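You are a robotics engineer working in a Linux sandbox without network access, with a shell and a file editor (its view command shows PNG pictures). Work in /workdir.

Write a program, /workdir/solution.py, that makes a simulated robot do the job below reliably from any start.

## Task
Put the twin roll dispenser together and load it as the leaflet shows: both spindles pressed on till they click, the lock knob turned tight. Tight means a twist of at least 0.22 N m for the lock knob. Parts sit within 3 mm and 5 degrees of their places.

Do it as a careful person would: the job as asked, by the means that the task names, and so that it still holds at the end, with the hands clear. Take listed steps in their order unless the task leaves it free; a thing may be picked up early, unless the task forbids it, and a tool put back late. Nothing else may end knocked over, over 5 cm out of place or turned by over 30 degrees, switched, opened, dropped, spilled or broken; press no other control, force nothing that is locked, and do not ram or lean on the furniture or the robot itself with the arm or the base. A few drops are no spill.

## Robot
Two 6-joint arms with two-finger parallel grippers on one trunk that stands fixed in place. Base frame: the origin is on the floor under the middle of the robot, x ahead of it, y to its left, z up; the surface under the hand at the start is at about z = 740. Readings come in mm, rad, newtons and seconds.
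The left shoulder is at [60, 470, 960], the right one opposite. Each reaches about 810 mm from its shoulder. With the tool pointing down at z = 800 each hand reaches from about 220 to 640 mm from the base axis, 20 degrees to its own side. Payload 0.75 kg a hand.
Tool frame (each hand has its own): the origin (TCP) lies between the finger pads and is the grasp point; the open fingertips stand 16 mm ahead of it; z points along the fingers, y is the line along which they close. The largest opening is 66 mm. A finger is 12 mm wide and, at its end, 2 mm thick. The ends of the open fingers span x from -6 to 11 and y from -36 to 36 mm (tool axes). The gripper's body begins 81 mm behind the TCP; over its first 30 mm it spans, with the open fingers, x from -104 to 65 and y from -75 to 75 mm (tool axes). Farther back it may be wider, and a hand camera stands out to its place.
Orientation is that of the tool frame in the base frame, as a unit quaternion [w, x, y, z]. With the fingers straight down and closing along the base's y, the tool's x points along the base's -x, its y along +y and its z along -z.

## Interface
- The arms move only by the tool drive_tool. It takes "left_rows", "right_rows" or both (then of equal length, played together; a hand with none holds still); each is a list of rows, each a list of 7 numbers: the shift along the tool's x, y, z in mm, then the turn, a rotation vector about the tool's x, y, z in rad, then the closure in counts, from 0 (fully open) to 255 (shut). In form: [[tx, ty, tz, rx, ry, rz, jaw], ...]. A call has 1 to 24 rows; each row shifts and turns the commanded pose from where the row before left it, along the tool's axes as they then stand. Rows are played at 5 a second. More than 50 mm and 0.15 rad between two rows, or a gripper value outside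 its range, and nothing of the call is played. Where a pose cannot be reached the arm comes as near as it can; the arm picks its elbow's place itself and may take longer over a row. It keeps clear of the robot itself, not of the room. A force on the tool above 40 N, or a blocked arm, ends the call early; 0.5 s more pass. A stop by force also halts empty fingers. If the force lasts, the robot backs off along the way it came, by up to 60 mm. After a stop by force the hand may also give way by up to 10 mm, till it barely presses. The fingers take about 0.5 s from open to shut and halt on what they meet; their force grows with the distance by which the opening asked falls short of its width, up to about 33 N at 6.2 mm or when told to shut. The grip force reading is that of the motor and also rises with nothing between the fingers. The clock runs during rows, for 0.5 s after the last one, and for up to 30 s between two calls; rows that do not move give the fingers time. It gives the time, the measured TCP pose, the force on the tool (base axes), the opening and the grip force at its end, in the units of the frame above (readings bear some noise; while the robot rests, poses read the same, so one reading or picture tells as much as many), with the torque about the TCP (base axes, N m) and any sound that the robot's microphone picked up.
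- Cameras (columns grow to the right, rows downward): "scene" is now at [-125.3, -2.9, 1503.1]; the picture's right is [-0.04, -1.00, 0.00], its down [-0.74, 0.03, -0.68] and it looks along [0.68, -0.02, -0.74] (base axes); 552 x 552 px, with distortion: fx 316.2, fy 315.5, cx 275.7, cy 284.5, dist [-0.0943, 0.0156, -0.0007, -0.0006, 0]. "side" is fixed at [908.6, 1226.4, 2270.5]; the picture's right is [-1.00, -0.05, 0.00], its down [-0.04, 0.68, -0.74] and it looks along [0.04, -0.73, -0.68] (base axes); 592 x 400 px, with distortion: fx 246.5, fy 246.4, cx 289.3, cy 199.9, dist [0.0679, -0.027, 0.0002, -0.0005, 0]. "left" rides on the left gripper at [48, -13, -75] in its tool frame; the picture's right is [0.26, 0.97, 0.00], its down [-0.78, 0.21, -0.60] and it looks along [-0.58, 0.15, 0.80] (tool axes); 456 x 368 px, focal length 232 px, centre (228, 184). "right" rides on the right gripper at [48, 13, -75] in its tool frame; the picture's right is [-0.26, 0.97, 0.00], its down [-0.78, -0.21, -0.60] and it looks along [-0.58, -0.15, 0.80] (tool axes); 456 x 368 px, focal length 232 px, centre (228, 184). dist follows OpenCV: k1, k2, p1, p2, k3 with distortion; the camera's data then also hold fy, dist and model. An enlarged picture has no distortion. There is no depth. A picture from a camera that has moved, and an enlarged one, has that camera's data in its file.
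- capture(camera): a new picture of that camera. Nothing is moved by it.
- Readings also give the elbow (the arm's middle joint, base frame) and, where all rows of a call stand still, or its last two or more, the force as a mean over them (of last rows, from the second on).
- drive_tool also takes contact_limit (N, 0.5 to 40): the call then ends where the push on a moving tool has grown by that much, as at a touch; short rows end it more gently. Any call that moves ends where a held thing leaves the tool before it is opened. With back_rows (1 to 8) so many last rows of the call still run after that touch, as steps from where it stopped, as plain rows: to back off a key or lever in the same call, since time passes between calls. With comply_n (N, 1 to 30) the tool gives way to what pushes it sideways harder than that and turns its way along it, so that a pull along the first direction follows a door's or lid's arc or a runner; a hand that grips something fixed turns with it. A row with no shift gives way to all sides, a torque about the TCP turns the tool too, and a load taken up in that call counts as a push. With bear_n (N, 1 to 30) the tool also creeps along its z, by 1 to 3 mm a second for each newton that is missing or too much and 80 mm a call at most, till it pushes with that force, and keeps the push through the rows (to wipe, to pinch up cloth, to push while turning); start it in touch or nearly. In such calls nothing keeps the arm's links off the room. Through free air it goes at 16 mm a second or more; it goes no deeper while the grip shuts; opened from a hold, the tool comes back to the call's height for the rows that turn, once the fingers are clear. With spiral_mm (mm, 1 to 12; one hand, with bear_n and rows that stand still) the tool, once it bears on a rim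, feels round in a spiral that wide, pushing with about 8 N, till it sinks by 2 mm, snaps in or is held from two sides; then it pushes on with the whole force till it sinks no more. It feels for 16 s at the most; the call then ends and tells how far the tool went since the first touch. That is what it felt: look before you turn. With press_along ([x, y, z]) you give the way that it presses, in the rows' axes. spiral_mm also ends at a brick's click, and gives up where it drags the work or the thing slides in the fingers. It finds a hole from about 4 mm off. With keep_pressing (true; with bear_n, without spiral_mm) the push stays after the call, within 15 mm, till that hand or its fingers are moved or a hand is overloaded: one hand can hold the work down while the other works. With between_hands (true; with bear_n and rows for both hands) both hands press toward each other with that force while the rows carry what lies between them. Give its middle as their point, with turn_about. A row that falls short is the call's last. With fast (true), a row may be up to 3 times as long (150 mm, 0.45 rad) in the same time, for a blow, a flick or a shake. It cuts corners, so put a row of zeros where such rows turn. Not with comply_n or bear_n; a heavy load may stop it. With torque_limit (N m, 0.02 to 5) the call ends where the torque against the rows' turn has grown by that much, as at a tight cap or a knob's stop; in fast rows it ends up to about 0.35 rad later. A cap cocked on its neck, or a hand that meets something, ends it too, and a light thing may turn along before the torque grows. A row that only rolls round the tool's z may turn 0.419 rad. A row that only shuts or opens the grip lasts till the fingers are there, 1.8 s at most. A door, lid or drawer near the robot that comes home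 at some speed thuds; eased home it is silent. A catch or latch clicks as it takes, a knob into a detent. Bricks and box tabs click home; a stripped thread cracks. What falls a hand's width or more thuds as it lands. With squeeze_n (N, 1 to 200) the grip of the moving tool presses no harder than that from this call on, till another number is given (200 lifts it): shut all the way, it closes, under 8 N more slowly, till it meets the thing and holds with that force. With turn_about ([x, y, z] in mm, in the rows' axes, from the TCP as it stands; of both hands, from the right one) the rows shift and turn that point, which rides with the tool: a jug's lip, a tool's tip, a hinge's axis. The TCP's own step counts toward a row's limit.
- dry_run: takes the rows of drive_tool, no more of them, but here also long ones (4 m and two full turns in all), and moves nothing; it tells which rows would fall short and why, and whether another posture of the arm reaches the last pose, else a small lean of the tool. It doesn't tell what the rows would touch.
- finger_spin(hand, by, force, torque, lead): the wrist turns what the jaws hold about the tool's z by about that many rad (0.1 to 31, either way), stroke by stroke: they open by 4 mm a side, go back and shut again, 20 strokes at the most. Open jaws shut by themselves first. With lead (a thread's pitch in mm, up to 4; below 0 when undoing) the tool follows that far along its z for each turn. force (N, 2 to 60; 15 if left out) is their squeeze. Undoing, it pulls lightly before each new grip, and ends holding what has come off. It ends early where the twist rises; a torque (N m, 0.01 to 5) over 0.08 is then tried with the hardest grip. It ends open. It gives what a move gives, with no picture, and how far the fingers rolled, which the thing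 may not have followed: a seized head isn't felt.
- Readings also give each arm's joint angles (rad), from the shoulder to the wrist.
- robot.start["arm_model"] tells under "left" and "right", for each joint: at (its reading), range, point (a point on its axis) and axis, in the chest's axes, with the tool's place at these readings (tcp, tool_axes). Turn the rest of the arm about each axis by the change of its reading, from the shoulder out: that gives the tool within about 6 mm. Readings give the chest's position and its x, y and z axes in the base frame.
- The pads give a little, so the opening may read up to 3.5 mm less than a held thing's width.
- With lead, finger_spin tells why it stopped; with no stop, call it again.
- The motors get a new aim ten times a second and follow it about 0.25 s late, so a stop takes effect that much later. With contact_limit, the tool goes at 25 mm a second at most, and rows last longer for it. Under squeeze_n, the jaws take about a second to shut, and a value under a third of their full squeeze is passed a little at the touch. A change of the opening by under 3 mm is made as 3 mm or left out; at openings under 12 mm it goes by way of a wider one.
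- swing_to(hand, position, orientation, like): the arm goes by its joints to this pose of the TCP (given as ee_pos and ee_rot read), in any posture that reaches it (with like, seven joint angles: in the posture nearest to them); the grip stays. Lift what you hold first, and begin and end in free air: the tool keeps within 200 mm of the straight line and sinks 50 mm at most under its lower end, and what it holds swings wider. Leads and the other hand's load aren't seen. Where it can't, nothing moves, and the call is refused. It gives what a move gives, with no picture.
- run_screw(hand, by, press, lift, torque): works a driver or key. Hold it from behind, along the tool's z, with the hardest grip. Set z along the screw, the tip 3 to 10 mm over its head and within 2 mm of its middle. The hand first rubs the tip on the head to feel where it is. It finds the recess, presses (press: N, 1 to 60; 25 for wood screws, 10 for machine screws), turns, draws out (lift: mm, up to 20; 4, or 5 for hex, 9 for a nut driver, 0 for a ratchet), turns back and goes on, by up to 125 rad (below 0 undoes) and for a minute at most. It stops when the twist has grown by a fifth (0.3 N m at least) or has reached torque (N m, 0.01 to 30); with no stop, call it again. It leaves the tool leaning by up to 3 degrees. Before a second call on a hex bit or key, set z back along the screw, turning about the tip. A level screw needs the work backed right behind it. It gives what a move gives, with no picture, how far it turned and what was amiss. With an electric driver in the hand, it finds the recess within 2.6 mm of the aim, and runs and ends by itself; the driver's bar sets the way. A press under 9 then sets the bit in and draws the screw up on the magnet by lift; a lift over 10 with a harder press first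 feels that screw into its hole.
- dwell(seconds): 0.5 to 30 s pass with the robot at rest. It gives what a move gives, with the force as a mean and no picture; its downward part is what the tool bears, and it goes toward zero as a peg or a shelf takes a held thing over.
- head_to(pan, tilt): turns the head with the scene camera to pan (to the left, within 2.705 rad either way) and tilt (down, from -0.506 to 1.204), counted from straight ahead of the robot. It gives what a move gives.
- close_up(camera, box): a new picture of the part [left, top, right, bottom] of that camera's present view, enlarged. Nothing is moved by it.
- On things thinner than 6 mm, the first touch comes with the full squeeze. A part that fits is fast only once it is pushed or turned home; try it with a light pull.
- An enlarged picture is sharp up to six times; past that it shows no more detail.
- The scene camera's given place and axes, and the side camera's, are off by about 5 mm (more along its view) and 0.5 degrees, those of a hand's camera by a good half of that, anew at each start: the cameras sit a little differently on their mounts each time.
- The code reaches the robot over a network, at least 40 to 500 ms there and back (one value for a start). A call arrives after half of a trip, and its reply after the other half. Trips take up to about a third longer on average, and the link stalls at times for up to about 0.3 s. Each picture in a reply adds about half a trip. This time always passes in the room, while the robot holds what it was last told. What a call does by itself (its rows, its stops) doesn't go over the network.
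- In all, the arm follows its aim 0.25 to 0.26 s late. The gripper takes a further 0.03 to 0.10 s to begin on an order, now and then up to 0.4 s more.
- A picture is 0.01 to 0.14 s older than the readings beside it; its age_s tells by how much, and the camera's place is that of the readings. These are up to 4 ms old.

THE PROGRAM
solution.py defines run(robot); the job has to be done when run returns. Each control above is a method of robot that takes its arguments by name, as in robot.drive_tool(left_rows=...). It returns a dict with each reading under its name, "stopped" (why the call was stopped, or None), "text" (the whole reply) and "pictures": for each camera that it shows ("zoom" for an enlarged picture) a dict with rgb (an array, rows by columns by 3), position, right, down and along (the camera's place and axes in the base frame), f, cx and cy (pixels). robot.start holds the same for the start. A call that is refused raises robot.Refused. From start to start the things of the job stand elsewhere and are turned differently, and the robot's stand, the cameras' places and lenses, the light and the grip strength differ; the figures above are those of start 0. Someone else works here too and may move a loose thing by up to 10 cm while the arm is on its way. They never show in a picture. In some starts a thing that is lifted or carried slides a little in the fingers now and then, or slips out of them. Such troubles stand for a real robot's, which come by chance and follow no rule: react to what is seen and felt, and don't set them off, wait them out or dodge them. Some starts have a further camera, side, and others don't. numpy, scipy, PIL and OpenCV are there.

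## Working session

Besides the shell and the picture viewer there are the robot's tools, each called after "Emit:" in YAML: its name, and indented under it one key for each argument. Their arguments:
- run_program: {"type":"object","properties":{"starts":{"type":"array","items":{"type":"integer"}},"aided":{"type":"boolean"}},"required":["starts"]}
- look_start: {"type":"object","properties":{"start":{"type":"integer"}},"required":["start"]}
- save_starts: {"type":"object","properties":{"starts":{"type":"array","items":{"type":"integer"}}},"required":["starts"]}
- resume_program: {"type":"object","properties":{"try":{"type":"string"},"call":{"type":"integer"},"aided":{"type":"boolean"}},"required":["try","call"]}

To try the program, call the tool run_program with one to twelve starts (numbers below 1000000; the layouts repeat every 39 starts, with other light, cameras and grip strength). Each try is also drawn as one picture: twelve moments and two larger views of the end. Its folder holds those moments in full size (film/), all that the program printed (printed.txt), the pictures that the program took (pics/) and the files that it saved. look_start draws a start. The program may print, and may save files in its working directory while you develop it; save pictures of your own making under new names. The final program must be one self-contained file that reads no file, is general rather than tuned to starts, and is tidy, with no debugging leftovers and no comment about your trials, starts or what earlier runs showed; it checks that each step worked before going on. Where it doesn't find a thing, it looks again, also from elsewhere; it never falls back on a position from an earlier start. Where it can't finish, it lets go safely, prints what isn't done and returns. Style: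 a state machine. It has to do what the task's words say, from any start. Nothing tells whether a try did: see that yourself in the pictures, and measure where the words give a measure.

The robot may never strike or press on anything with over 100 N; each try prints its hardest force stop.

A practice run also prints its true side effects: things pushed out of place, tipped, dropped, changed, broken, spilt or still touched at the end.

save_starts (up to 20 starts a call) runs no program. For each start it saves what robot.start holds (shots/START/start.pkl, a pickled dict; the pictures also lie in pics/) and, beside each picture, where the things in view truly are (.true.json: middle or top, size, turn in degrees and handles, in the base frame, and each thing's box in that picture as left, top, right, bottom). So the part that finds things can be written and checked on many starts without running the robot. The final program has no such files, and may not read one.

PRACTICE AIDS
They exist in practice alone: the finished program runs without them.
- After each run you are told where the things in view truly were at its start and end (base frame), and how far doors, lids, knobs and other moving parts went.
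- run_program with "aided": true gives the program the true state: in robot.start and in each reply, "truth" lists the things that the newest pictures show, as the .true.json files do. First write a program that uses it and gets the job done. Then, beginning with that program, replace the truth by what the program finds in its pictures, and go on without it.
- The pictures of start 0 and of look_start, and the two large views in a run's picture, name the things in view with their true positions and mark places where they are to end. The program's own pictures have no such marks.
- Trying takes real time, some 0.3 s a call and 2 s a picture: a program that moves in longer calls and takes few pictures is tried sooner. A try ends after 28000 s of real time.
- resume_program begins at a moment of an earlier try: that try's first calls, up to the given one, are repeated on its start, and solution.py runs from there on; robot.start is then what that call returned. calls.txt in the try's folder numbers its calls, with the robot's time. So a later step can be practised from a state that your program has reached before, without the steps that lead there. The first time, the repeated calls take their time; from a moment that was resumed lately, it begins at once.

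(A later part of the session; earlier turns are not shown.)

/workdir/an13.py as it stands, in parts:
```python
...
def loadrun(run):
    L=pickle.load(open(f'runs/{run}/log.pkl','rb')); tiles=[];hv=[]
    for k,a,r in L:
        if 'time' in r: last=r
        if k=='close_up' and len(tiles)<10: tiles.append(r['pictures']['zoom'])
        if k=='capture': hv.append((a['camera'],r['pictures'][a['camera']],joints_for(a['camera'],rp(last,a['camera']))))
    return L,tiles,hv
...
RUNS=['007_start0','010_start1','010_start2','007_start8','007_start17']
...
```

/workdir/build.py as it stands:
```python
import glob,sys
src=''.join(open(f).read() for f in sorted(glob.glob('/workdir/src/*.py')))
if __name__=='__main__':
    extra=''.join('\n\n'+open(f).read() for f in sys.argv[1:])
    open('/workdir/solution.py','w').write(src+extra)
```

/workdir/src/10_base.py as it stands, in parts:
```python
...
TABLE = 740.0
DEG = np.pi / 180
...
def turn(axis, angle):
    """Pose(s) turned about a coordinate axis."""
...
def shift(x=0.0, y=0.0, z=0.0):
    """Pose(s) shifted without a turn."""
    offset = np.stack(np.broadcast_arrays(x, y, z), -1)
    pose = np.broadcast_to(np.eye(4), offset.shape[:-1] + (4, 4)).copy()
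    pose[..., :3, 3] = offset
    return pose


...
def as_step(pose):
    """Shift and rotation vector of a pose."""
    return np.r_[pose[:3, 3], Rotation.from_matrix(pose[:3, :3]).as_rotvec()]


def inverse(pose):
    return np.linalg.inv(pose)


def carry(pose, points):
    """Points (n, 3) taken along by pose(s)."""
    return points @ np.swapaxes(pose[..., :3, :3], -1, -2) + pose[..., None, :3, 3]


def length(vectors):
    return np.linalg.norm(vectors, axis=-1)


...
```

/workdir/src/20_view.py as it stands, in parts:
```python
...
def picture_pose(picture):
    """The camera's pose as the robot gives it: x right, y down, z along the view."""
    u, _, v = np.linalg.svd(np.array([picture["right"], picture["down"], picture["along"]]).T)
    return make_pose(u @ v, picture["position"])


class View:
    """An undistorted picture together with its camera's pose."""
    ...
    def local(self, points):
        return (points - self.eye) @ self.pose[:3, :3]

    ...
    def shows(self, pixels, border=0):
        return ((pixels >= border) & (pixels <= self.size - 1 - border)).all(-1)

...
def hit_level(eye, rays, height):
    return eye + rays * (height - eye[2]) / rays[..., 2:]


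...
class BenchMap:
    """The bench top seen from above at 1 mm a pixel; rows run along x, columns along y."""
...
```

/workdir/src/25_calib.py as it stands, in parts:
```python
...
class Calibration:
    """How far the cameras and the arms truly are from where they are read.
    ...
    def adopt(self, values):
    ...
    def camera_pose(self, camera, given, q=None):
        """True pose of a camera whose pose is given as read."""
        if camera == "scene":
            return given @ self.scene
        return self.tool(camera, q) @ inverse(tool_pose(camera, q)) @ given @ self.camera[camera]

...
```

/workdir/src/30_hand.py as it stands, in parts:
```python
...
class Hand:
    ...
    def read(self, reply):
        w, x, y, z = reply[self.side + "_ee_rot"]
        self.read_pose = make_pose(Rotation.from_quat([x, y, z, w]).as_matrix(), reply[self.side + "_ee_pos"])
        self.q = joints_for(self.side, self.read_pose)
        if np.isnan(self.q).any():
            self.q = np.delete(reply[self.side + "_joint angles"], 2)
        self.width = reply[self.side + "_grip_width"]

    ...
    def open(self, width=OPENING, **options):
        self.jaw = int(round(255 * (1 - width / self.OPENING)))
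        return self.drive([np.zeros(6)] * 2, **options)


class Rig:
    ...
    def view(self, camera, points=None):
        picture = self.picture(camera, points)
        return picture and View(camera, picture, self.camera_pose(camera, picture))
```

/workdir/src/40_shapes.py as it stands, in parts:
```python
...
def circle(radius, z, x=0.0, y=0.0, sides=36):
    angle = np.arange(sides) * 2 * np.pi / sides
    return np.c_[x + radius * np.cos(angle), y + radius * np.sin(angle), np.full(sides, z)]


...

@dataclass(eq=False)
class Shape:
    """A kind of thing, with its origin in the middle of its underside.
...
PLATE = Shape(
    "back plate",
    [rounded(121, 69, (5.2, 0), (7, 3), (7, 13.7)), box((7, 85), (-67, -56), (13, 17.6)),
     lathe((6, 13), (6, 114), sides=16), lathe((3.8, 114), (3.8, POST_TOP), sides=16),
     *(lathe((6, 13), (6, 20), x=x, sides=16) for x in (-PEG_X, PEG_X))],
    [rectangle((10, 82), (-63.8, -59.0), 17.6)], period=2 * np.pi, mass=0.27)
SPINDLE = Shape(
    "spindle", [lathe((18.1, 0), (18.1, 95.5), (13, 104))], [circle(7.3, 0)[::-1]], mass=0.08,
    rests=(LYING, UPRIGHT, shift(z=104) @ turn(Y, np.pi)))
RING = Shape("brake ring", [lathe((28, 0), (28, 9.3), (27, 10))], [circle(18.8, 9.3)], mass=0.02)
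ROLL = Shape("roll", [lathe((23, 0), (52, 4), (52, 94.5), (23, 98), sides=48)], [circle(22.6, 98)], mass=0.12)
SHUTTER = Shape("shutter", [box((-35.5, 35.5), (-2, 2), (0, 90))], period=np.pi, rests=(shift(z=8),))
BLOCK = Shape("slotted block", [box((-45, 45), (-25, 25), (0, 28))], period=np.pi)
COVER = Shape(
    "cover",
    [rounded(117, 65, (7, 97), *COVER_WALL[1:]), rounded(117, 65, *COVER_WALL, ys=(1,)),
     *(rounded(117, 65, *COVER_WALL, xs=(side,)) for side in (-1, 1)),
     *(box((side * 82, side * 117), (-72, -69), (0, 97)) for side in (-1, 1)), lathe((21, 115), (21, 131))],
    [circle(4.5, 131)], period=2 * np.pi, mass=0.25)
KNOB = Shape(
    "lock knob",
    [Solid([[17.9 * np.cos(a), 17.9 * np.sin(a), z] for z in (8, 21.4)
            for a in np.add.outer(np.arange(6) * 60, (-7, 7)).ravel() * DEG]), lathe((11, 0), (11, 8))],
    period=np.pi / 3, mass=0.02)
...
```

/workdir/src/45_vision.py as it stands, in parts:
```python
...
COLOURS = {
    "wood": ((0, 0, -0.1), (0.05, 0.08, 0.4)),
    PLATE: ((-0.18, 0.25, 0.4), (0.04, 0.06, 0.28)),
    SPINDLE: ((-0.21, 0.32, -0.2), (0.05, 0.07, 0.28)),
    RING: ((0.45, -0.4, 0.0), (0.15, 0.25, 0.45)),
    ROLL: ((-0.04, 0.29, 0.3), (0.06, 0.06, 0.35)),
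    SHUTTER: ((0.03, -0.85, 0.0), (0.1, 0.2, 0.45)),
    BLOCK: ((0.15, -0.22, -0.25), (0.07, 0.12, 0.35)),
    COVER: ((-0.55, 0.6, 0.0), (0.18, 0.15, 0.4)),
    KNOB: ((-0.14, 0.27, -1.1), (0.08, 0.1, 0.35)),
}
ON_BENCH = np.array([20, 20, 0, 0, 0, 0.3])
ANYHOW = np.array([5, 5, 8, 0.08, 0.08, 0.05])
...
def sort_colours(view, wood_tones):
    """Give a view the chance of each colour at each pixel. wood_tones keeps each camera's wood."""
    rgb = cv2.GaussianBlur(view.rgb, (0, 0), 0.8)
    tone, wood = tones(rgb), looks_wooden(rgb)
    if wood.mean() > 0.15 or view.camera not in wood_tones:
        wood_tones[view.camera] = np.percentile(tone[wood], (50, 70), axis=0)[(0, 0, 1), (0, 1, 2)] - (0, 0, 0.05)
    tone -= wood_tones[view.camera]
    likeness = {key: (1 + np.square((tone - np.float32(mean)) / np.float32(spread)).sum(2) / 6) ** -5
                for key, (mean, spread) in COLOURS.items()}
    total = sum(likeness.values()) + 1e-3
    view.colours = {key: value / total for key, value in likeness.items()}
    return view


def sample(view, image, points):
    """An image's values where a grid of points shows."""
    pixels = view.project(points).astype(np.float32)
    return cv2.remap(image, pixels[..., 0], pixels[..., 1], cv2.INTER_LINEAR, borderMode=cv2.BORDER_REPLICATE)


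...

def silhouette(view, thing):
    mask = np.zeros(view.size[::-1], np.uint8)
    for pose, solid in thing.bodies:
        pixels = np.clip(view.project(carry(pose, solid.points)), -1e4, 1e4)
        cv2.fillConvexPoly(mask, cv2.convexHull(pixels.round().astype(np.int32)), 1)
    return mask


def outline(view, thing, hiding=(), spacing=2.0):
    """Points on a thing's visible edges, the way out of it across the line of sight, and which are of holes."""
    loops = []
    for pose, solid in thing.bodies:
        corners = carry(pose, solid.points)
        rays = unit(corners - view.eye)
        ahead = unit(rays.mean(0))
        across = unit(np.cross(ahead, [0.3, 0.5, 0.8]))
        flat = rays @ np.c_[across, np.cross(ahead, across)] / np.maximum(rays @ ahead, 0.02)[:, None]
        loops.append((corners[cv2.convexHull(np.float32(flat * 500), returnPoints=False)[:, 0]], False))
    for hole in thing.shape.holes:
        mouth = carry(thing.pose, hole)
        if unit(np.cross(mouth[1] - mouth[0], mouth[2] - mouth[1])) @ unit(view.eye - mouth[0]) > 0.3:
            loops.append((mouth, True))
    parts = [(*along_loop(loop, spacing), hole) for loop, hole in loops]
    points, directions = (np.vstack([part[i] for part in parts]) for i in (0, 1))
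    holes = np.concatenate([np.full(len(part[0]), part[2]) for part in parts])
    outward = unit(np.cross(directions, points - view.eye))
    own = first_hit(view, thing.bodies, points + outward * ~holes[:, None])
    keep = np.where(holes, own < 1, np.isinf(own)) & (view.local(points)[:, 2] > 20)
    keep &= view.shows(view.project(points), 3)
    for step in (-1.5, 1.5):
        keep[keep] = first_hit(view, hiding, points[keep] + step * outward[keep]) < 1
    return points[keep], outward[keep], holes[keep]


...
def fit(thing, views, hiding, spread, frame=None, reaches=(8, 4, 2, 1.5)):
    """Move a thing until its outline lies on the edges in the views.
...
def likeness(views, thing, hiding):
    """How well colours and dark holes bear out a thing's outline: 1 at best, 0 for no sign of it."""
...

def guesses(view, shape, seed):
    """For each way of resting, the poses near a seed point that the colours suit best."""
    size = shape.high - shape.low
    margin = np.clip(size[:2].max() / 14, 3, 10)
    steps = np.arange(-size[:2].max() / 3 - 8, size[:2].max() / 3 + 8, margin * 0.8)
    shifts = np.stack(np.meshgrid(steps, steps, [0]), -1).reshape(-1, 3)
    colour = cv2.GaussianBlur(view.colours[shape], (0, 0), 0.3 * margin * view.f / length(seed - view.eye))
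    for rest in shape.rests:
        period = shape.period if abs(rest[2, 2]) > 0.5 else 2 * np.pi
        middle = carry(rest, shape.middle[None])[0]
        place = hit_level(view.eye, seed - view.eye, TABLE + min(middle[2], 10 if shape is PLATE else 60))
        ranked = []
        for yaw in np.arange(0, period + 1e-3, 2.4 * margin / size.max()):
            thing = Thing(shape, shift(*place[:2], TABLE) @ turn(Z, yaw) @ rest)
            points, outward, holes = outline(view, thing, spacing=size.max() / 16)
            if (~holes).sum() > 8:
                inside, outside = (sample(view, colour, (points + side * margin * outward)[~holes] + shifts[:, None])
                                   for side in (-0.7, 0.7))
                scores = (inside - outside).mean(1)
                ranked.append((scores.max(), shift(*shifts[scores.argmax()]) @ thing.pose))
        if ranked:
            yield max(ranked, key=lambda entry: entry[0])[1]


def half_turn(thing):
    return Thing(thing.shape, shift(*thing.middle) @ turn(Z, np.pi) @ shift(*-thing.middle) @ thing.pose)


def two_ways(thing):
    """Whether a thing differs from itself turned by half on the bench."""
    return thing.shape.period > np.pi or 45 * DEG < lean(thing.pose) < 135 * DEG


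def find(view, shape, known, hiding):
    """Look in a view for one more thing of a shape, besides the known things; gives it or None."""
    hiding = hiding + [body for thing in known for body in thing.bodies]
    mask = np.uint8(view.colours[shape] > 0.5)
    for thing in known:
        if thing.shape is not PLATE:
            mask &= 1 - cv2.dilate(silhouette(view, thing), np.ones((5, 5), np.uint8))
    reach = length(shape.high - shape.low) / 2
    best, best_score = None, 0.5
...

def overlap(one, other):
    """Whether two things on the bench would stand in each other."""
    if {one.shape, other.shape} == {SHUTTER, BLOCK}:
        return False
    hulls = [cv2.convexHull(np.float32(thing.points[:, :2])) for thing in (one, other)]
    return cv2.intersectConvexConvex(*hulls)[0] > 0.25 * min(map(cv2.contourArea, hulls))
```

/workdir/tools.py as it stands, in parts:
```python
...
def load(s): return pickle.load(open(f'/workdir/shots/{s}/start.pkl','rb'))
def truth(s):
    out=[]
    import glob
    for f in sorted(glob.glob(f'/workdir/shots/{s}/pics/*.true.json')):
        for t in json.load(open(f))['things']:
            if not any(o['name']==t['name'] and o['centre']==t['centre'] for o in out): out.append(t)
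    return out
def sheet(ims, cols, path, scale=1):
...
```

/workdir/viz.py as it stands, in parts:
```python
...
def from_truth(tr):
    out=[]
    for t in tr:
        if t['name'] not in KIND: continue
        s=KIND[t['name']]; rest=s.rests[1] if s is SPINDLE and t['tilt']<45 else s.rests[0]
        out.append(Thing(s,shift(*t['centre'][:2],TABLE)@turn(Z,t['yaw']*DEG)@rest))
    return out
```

View /workdir/tmp/a.png

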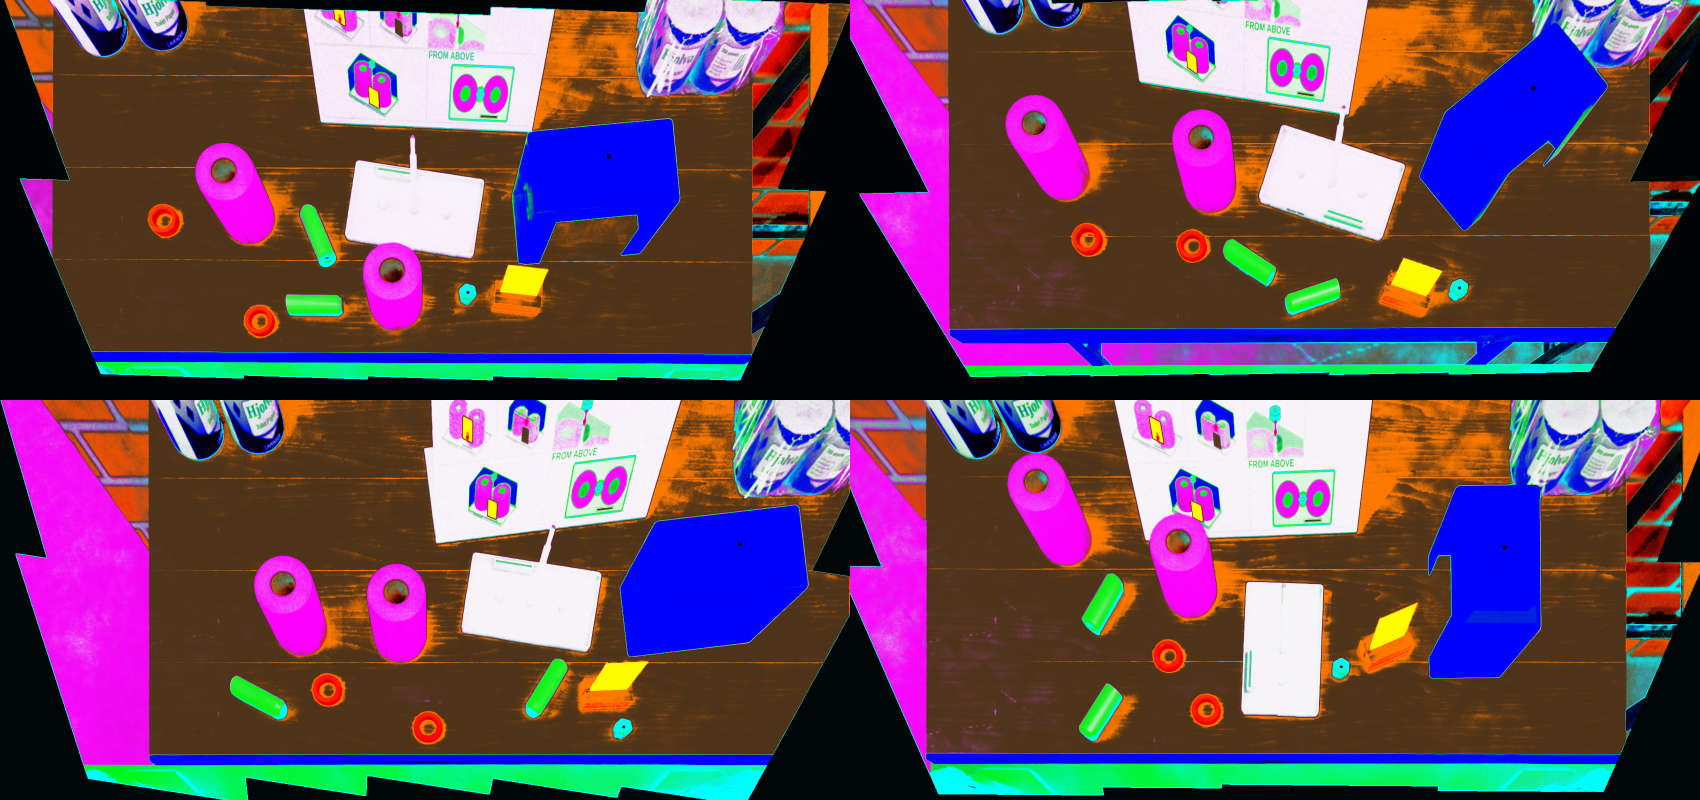

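```bash
cd /workdir && python3 - <<'EOF'
s=open('src/40_shapes.py').read()
a=s.index("@dataclass(eq=False)\nclass Thing")
s=s[:a]+'''def skin(bodies, spacing):
    """Points spread over the outsides of some bodies."""
    points = []
    for pose, solid in bodies:
        low, high = solid.points.min(0), solid.points.max(0)
        counts = np.ceil((high - low) / spacing).astype(int) + 1
        grid = np.stack(np.meshgrid(*map(np.linspace, low, high, counts)), -1).reshape(-1, 3)
        depth = (grid @ solid.faces[:, :3].T + solid.faces[:, 3]).max(1)
        points.append(carry(pose, np.vstack([solid.points, grid[(depth < 0.5) & (depth > -0.7 * spacing)]])))
    return np.vstack(points)


class Thing:
    """A shape at a pose. With a carrier (a hand or the plate) it rides along with that.

    companions are bodies, in the thing's own frame, that always go with it and hide parts of it.
    """

    def __init__(self, shape, pose, companions=()):
        self.shape, self.local, self.carrier, self.companions = shape, pose, None, list(companions)

    @property
    def pose(self):
        return self.local if self.carrier is None else self.carrier.pose @ self.local

    @pose.setter
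    def pose(self, pose):
        self.local = pose if self.carrier is None else inverse(self.carrier.pose) @ pose

    def put_on(self, carrier):
        pose, self.carrier = self.pose, carrier
        self.pose = pose

    @property
    def middle(self):
        return carry(self.pose, self.shape.middle[None])[0]

    @property
    def points(self):
        return carry(self.pose, self.shape.points)

    @property
    def bodies(self):
        pose = self.pose
        return [(pose, solid) for solid in self.shape.solids]


def bodies_of(things):
    return [body for thing in things for body in thing.bodies]
'''
open('src/40_shapes.py','w').write(s)
s=open('src/45_vision.py').read()
s=s.replace('''    "wood": ((0, 0, -0.1), (0.05, 0.08, 0.4)),
''','''    "wood": ((0, 0, -0.1), (0.05, 0.08, 0.4)),
    "shade": ((0.08, -0.12, -0.5), (0.08, 0.14, 0.4)),
''')
s=s.replace("    BLOCK: ((0.15, -0.22, -0.25), (0.07, 0.12, 0.35)),\n","    BLOCK: ((0.15, -0.25, -0.2), (0.07, 0.12, 0.35)),\n")
s=s.replace("RING: ((0.45, -0.4, 0.0), (0.15, 0.25, 0.45))","RING: ((0.55, -0.4, 0.0), (0.15, 0.25, 0.45))")
s=s.replace('''    view.colours = {key: value / total for key, value in likeness.items()}
''','''    view.colours = {key: value / total for key, value in chances.items()}
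    view.colours[SPINDLE] += 0.45 * view.colours[KNOB]
''').replace("likeness = {key","chances = {key").replace("sum(likeness.values())","sum(chances.values())")
s=s.replace('''def silhouette(view, thing):
    mask = np.zeros(view.size[::-1], np.uint8)
    for pose, solid in thing.bodies:
''','''def silhouette(view, bodies):
    mask = np.zeros(view.size[::-1], np.uint8)
    for pose, solid in bodies:
''')
s=s.replace('''    for step in (-1.5, 1.5):
        keep[keep]''','''    hiding = [*hiding, *((thing.pose @ pose, solid) for pose, solid in thing.companions)]
    for step in (-1.5, 1.5):
        keep[keep]''')
s=s.replace("def guesses(view, shape, seed):","def guesses(view, shape, companions, seed):").replace("@ turn(Z, yaw) @ rest)\n            points","@ turn(Z, yaw) @ rest, companions)\n            points")
s=s.replace("ranked.append((scores.max(), shift(*shifts[scores.argmax()]) @ thing.pose))","thing.pose = shift(*shifts[scores.argmax()]) @ thing.pose\n                ranked.append((scores.max(), thing))")
s=s.replace('"""For each way of resting, the poses near a seed point that the colours suit best."""','"""For each way of resting, the thing near a seed point that the colours suit best."""')
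s=s.replace("    return Thing(thing.shape, shift(*thing.middle) @ turn(Z, np.pi) @ shift(*-thing.middle) @ thing.pose)","    pivot = shift(*thing.middle)\n    return Thing(thing.shape, pivot @ turn(Z, np.pi) @ inverse(pivot) @ thing.pose, thing.companions)")
a=s.index("def find(view"); b=s.index("def overlap(")
s=s[:a]+'''def judge(thing, views, hiding, spread=ON_BENCH, **options):
    """Fit a thing to the views; gives how sure it is to be there (0 to 1), or None if too little of it shows."""
    support, seen = fit(thing, views, hiding, spread, **options)
    if seen < 0.5 * length(thing.shape.high - thing.shape.low):
        return None
    return (support + likeness(views, thing, hiding)) / 2


def find(view, shape, known, hiding, region, companions=()):
    """Look in a region (a mask) of a view for one more thing of a shape; gives it or None."""
    taken = silhouette(view, hiding + bodies_of(thing for thing in known if thing.shape is not PLATE))
    mask = np.uint8((view.colours[shape] > 0.5) & region & (cv2.dilate(taken, np.ones((5, 5))) == 0))
    hiding = hiding + bodies_of(known)
    radius = length(shape.high - shape.low) / 2
    best, best_score = None, SURE
    for _ in range(8):
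        depth = cv2.distanceTransform(np.pad(mask, 1), cv2.DIST_L2, 3)[1:-1, 1:-1]
        if depth.max() < 2.5 or best_score > 0.7:
            break
        peak = np.array(np.unravel_index(depth.argmax(), depth.shape)[::-1])
        span = radius * view.f / view.local(hit_level(view.eye, view.rays(peak), TABLE))[2]
        core = np.argwhere(depth > 0.45 * depth.max())[:, ::-1]
        seed = core[length(core - peak) <= span].mean(0)
        for spot in (seed, peak):
            cv2.circle(mask, tuple(int(value) for value in spot), int(0.7 * span) + 3, 0, -1)
        for guess in guesses(view, shape, companions, hit_level(view.eye, view.rays(seed), TABLE)):
            for thing in [guess, half_turn(guess)] if two_ways(guess) else [guess]:
                score = judge(thing, [view], hiding, reaches=(radius / 10 + 3, 5, 3, 2)) or 0
                score *= min(1, len(outline(view, thing, hiding)[0]) / (1.2 * radius))
                if score > best_score and not any(overlap(thing, other) for other in known):
                    best, best_score = thing, score
    if best: best.score=best_score
    return best


'''+s[b:]
s=s.replace("ON_BENCH = np","SURE = 0.5\nON_BENCH = np")
open('src/45_vision.py','w').write(s)
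EOF
cat > src/50_bench.py <<'EOF'


# -------------------------------------------------------------------- bench

IN_BLOCK = [(inverse(SHUTTER.rests[0]), BLOCK.solids[0])]
IN_SLOT = np.array([6, 2, 0, 0.05, 0.005, 0.03])
PARTS = (COVER, ROLL, ROLL, SHUTTER, PLATE, SPINDLE, SPINDLE, RING, RING, KNOB)
CELL = 3.0


def disc(radius):
    return cv2.getStructuringElement(cv2.MORPH_ELLIPSE, (2 * int(radius) + 1,) * 2)


class Relief:
    """Heights over the bench, widened by a margin."""

    SHAPE = tuple(int(size / CELL) for size in BenchMap.SHAPE)

    def __init__(self, ground, bodies, margin):
        heights = ground.copy()
        corners = [carry(pose, solid.points) for pose, solid in bodies]
        for points in corners:
            layer = np.zeros_like(heights)
            hull = cv2.convexHull(np.int32(16 * self.cells(points)[:, ::-1]))
            heights = np.maximum(heights, cv2.fillConvexPoly(layer, hull, float(points[:, 2].max()), shift=4))
        self.heights = cv2.dilate(heights, disc(margin / CELL))

    @staticmethod
    def cells(points):
        return (points[..., :2] - BenchMap.ORIGIN) / CELL

    @classmethod
    def places(cls):
        return np.moveaxis(np.indices(cls.SHAPE), 0, -1) * CELL + BenchMap.ORIGIN

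    @classmethod
    def lookup(cls, grid, points):
        cells = np.clip(np.rint(cls.cells(points)).astype(int), 0, np.subtract(cls.SHAPE, 1))
        return grid[cells[..., 0], cells[..., 1]]

    def depth(self, poses, points):
        """For each pose, how deep the deepest of the points that it carries lies under the relief."""
        points = carry(poses, points)
        return (self.lookup(self.heights, points) - points[..., 2]).max(-1)


class Bench:
    """What stands where: the parts, the block, and the heights of all else."""

    def __init__(self):
        self.things = []
        self.ground = np.full(Relief.SHAPE, TABLE, np.float32)
        self.top = np.zeros(Relief.SHAPE, bool)
        self.bare = np.zeros(Relief.SHAPE, bool)

    def all(self, shape):
        return [thing for thing in self.things if thing.shape is shape]

    def one(self, shape):
        return next(iter(self.all(shape)), None)

    def others(self, thing):
        """Everything but a thing and what rides on it."""
        return [other for other in self.things if thing not in (other, other.carrier)]

    def relief(self, margin, without=None):
        standing = [thing for thing in (self.others(without) if without else self.things)
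                    if not isinstance(thing.carrier, Hand)]
        return Relief(self.ground, bodies_of(standing), margin)

    def missing(self):
        shapes = list(PARTS)
        for thing in self.things:
            if thing.shape in shapes:
                shapes.remove(thing.shape)
        return shapes

    def outline_top(self, view):
        """Find the bench's near and side edges in the map."""
        wood = view.colours["wood"][::int(CELL), ::int(CELL)][:Relief.SHAPE[0], :Relief.SHAPE[1]] > 0.3
        x, y = np.moveaxis(Relief.places(), -1, 0)
        near = x[wood[:, abs(y[0]) < 450].mean(1) > 0.45].min()
        across = y[:, wood[abs(x[:, 0] - near - 200) < 200].mean(0) > 0.35]
        self.top = (x >= near) & (y >= across.min()) & (y <= across.max())

    def region(self, view):
        """Pixels of a view in which parts may show."""
        rays = view.rays(np.moveaxis(np.indices(view.size[::-1]), 0, -1)[..., ::-1])
        spots = hit_level(view.eye, rays, TABLE + 15)
        return Relief.lookup(self.top, spots) & (rays[..., 2] < -0.3) & (spots[..., 0] < 830)

    def map_the_rest(self, view, hiding):
        """Note where bare wood shows in the map, and how high anything unknown may be."""
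        wood = sum(view.colours[key] for key in ("wood", "shade", BLOCK)) > 0.4
        known = cv2.dilate(silhouette(view, hiding + bodies_of(self.things)), disc(6)) > 0
        strange = cv2.morphologyEx(np.uint8(~wood & ~known), cv2.MORPH_OPEN, disc(7))
        maybe = cv2.morphologyEx(np.uint8(strange | known), cv2.MORPH_CLOSE, disc(12))
        places = np.dstack([Relief.places(), np.full(Relief.SHAPE, TABLE)])
        standing = (sample(view, strange, places) > 0) & self.top
        self.bare = ~standing & self.top & (self.bare | (sample(view, np.uint8(known), places) == 0))
        for thing in self.things:
            if not isinstance(thing.carrier, Hand):
                self.bare |= Relief(np.zeros_like(self.ground), thing.bodies, 9).heights > 0
        hidden = (sample(view, np.uint8(known), places) > 0) & (self.ground > TABLE) & ~self.bare
        ground = np.full(Relief.SHAPE, TABLE, np.float32)
        for height in range(20, 320, 20):
            ground[standing] = TABLE + height
            standing &= sample(view, maybe, places + [0, 0, height]) > 0
        self.ground = np.where(hidden, self.ground, ground)

    def track(self, thing, views, hiding):
        """Refit a standing thing; gives how sure it is to be there, or None if it is hidden."""
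        before = thing.pose
        hiding = hiding + bodies_of(other for other in self.things if other is not thing)
        if thing.shape is SHUTTER:
            block = self.one(BLOCK)
            fit(block, views, hiding=[body for body in hiding if body[1] is not BLOCK.solids[0]] + thing.bodies,
                spread=ON_BENCH / 4, reaches=(5, 3, 2))
            score = judge(thing, views, hiding, IN_SLOT, frame=before)
        else:
            score = judge(thing, views, hiding)
        if score is None or score < SURE:
            thing.pose = before
        return score

    def search(self, view, hiding):
        """Look in a view for the parts that are missing."""
        region = self.region(view)
        for shape in self.missing():
            thing = find(view, shape, self.things, hiding, region, IN_BLOCK if shape is SHUTTER else ())
            if thing and shape is SHUTTER:
                self.things = self.others(self.one(BLOCK)) if self.one(BLOCK) else self.things
                self.things.append(Thing(BLOCK, thing.pose @ IN_BLOCK[0][0]))
                thing.companions = []
            if thing:
                self.things.append(thing)
EOF
cat > an18.py <<'EOF'
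from an13 import *
import tools
exec(open('viz.py').read())
ims=[]
for run in RUNS:
    L,tiles,hv=loadrun(run); C=Calibration(); C.adopt(pickle.load(open(f'tmp/cal_{run}.pkl','rb')))
    M=BenchMap([View('scene',p,C.camera_pose('scene',picture_pose(p))) for p in tiles]); t0=time.time(); v=sort_colours(M.view,{})
    TT=from_truth(tools.truth(int(run.split('start')[1]))); out=[]; B=Bench(); B.outline_top(v); t1=time.time(); B.search(v,[]); t2=time.time(); B.map_the_rest(v,[]); t3=time.time()
    for t in B.things:
        sc=B.track(t,[v],[]) if t.shape is not BLOCK else 0
        s=t.shape; u=min([u for u in TT if u.shape is s],key=lambda u:length(u.middle-t.middle))
        d=as_step(t.pose@inverse(u.pose))[5]; per=s.period or (2*np.pi if s is SPINDLE else 0); d=(d+per/2)%per-per/2 if per else 0
        out.append('%s %.2f/%.2f %.0f %.0f'%(s.name[-5:],getattr(t,'score',0),sc,length((u.middle-t.middle)[:2]),d/DEG))
    print(run,np.diff([t0,t1,t2,t3,time.time()]),[s.name for s in B.missing()],' | '.join(out))
    H=B.relief(3).heights-TABLE; ims.append(np.uint8(np.dstack([np.clip(H*.8+(H>0)*50,0,255),B.bare*100,B.top*100]))[::-1,::-1])
sheet(ims[1:],2,'tmp/a.png',1)
EOF
python3 an18.py
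```

```text
007_start0 [0.55 1.75 0.09 0.26] [] cover 0.96/0.96 5 -0 | roll 0.89/0.89 0 0 | roll 0.82/0.82 2 0 | block 0.00/0.00 8 0 | utter 0.94/0.95 8 0 | plate 0.87/0.87 3 -0 | indle 0.77/0.77 2 -1 | indle 0.80/0.80 2 -0 |  ring 0.89/0.89 1 0 |  ring 0.84/0.84 1 0 |  knob 0.73/0.73 4 -1
010_start1 [0.44 1.66 0.09 0.24] [] cover 0.91/0.91 5 -1 | roll 0.91/0.90 5 0 | roll 0.82/0.83 4 0 | block 0.00/0.00 4 1 | utter 0.95/0.96 4 1 | plate 0.84/0.84 6 -1 | indle 0.70/0.71 5 -0 | indle 0.73/0.73 4 -1 |  ring 0.74/0.74 6 0 |  ring 0.83/0.83 5 0 |  knob 0.74/0.74 5 1
010_start2 [0.41 2.12 0.1  0.26] [] cover 0.88/0.88 2 0 | roll 0.87/0.87 3 0 | roll 0.91/0.91 2 0 | block 0.00/0.00 4 1 | utter 0.95/0.94 3 1 | plate 0.87/0.87 2 -0 | indle 0.84/0.84 1 -0 | indle 0.81/0.81 1 -0 |  ring 0.88/0.88 1 0 |  ring 0.86/0.86 2 0 |  knob 0.74/0.75 1 1
007_start8 [0.42 1.96 0.11 0.33] [] cover 1.00/1.00 2 -0 | roll 0.87/0.87 2 0 | roll 0.93/0.93 2 0 | block 0.00/0.00 8 1 | utter 0.96/0.96 8 1 | plate 0.87/0.87 2 0 | indle 0.83/0.83 3 -0 | indle 0.78/0.79 2 -0 |  ring 0.87/0.87 3 0 |  ring 0.88/0.88 2 0 |  knob 0.73/0.73 3 1
007_start17 [0.55 1.83 0.1  0.29] [] cover 0.96/0.96 2 -0 | roll 0.88/0.88 3 0 | roll 0.87/0.84 3 0 | block 0.00/0.00 6 1 | utter 0.95/0.95 6 1 | plate 0.92/0.92 2 -0 | indle 0.78/0.78 3 0 | indle 0.80/0.80 3 -0 |  ring 0.89/0.89 2 0 |  ring 0.86/0.86 2 0 |  knob 0.74/0.74 2 -2
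```

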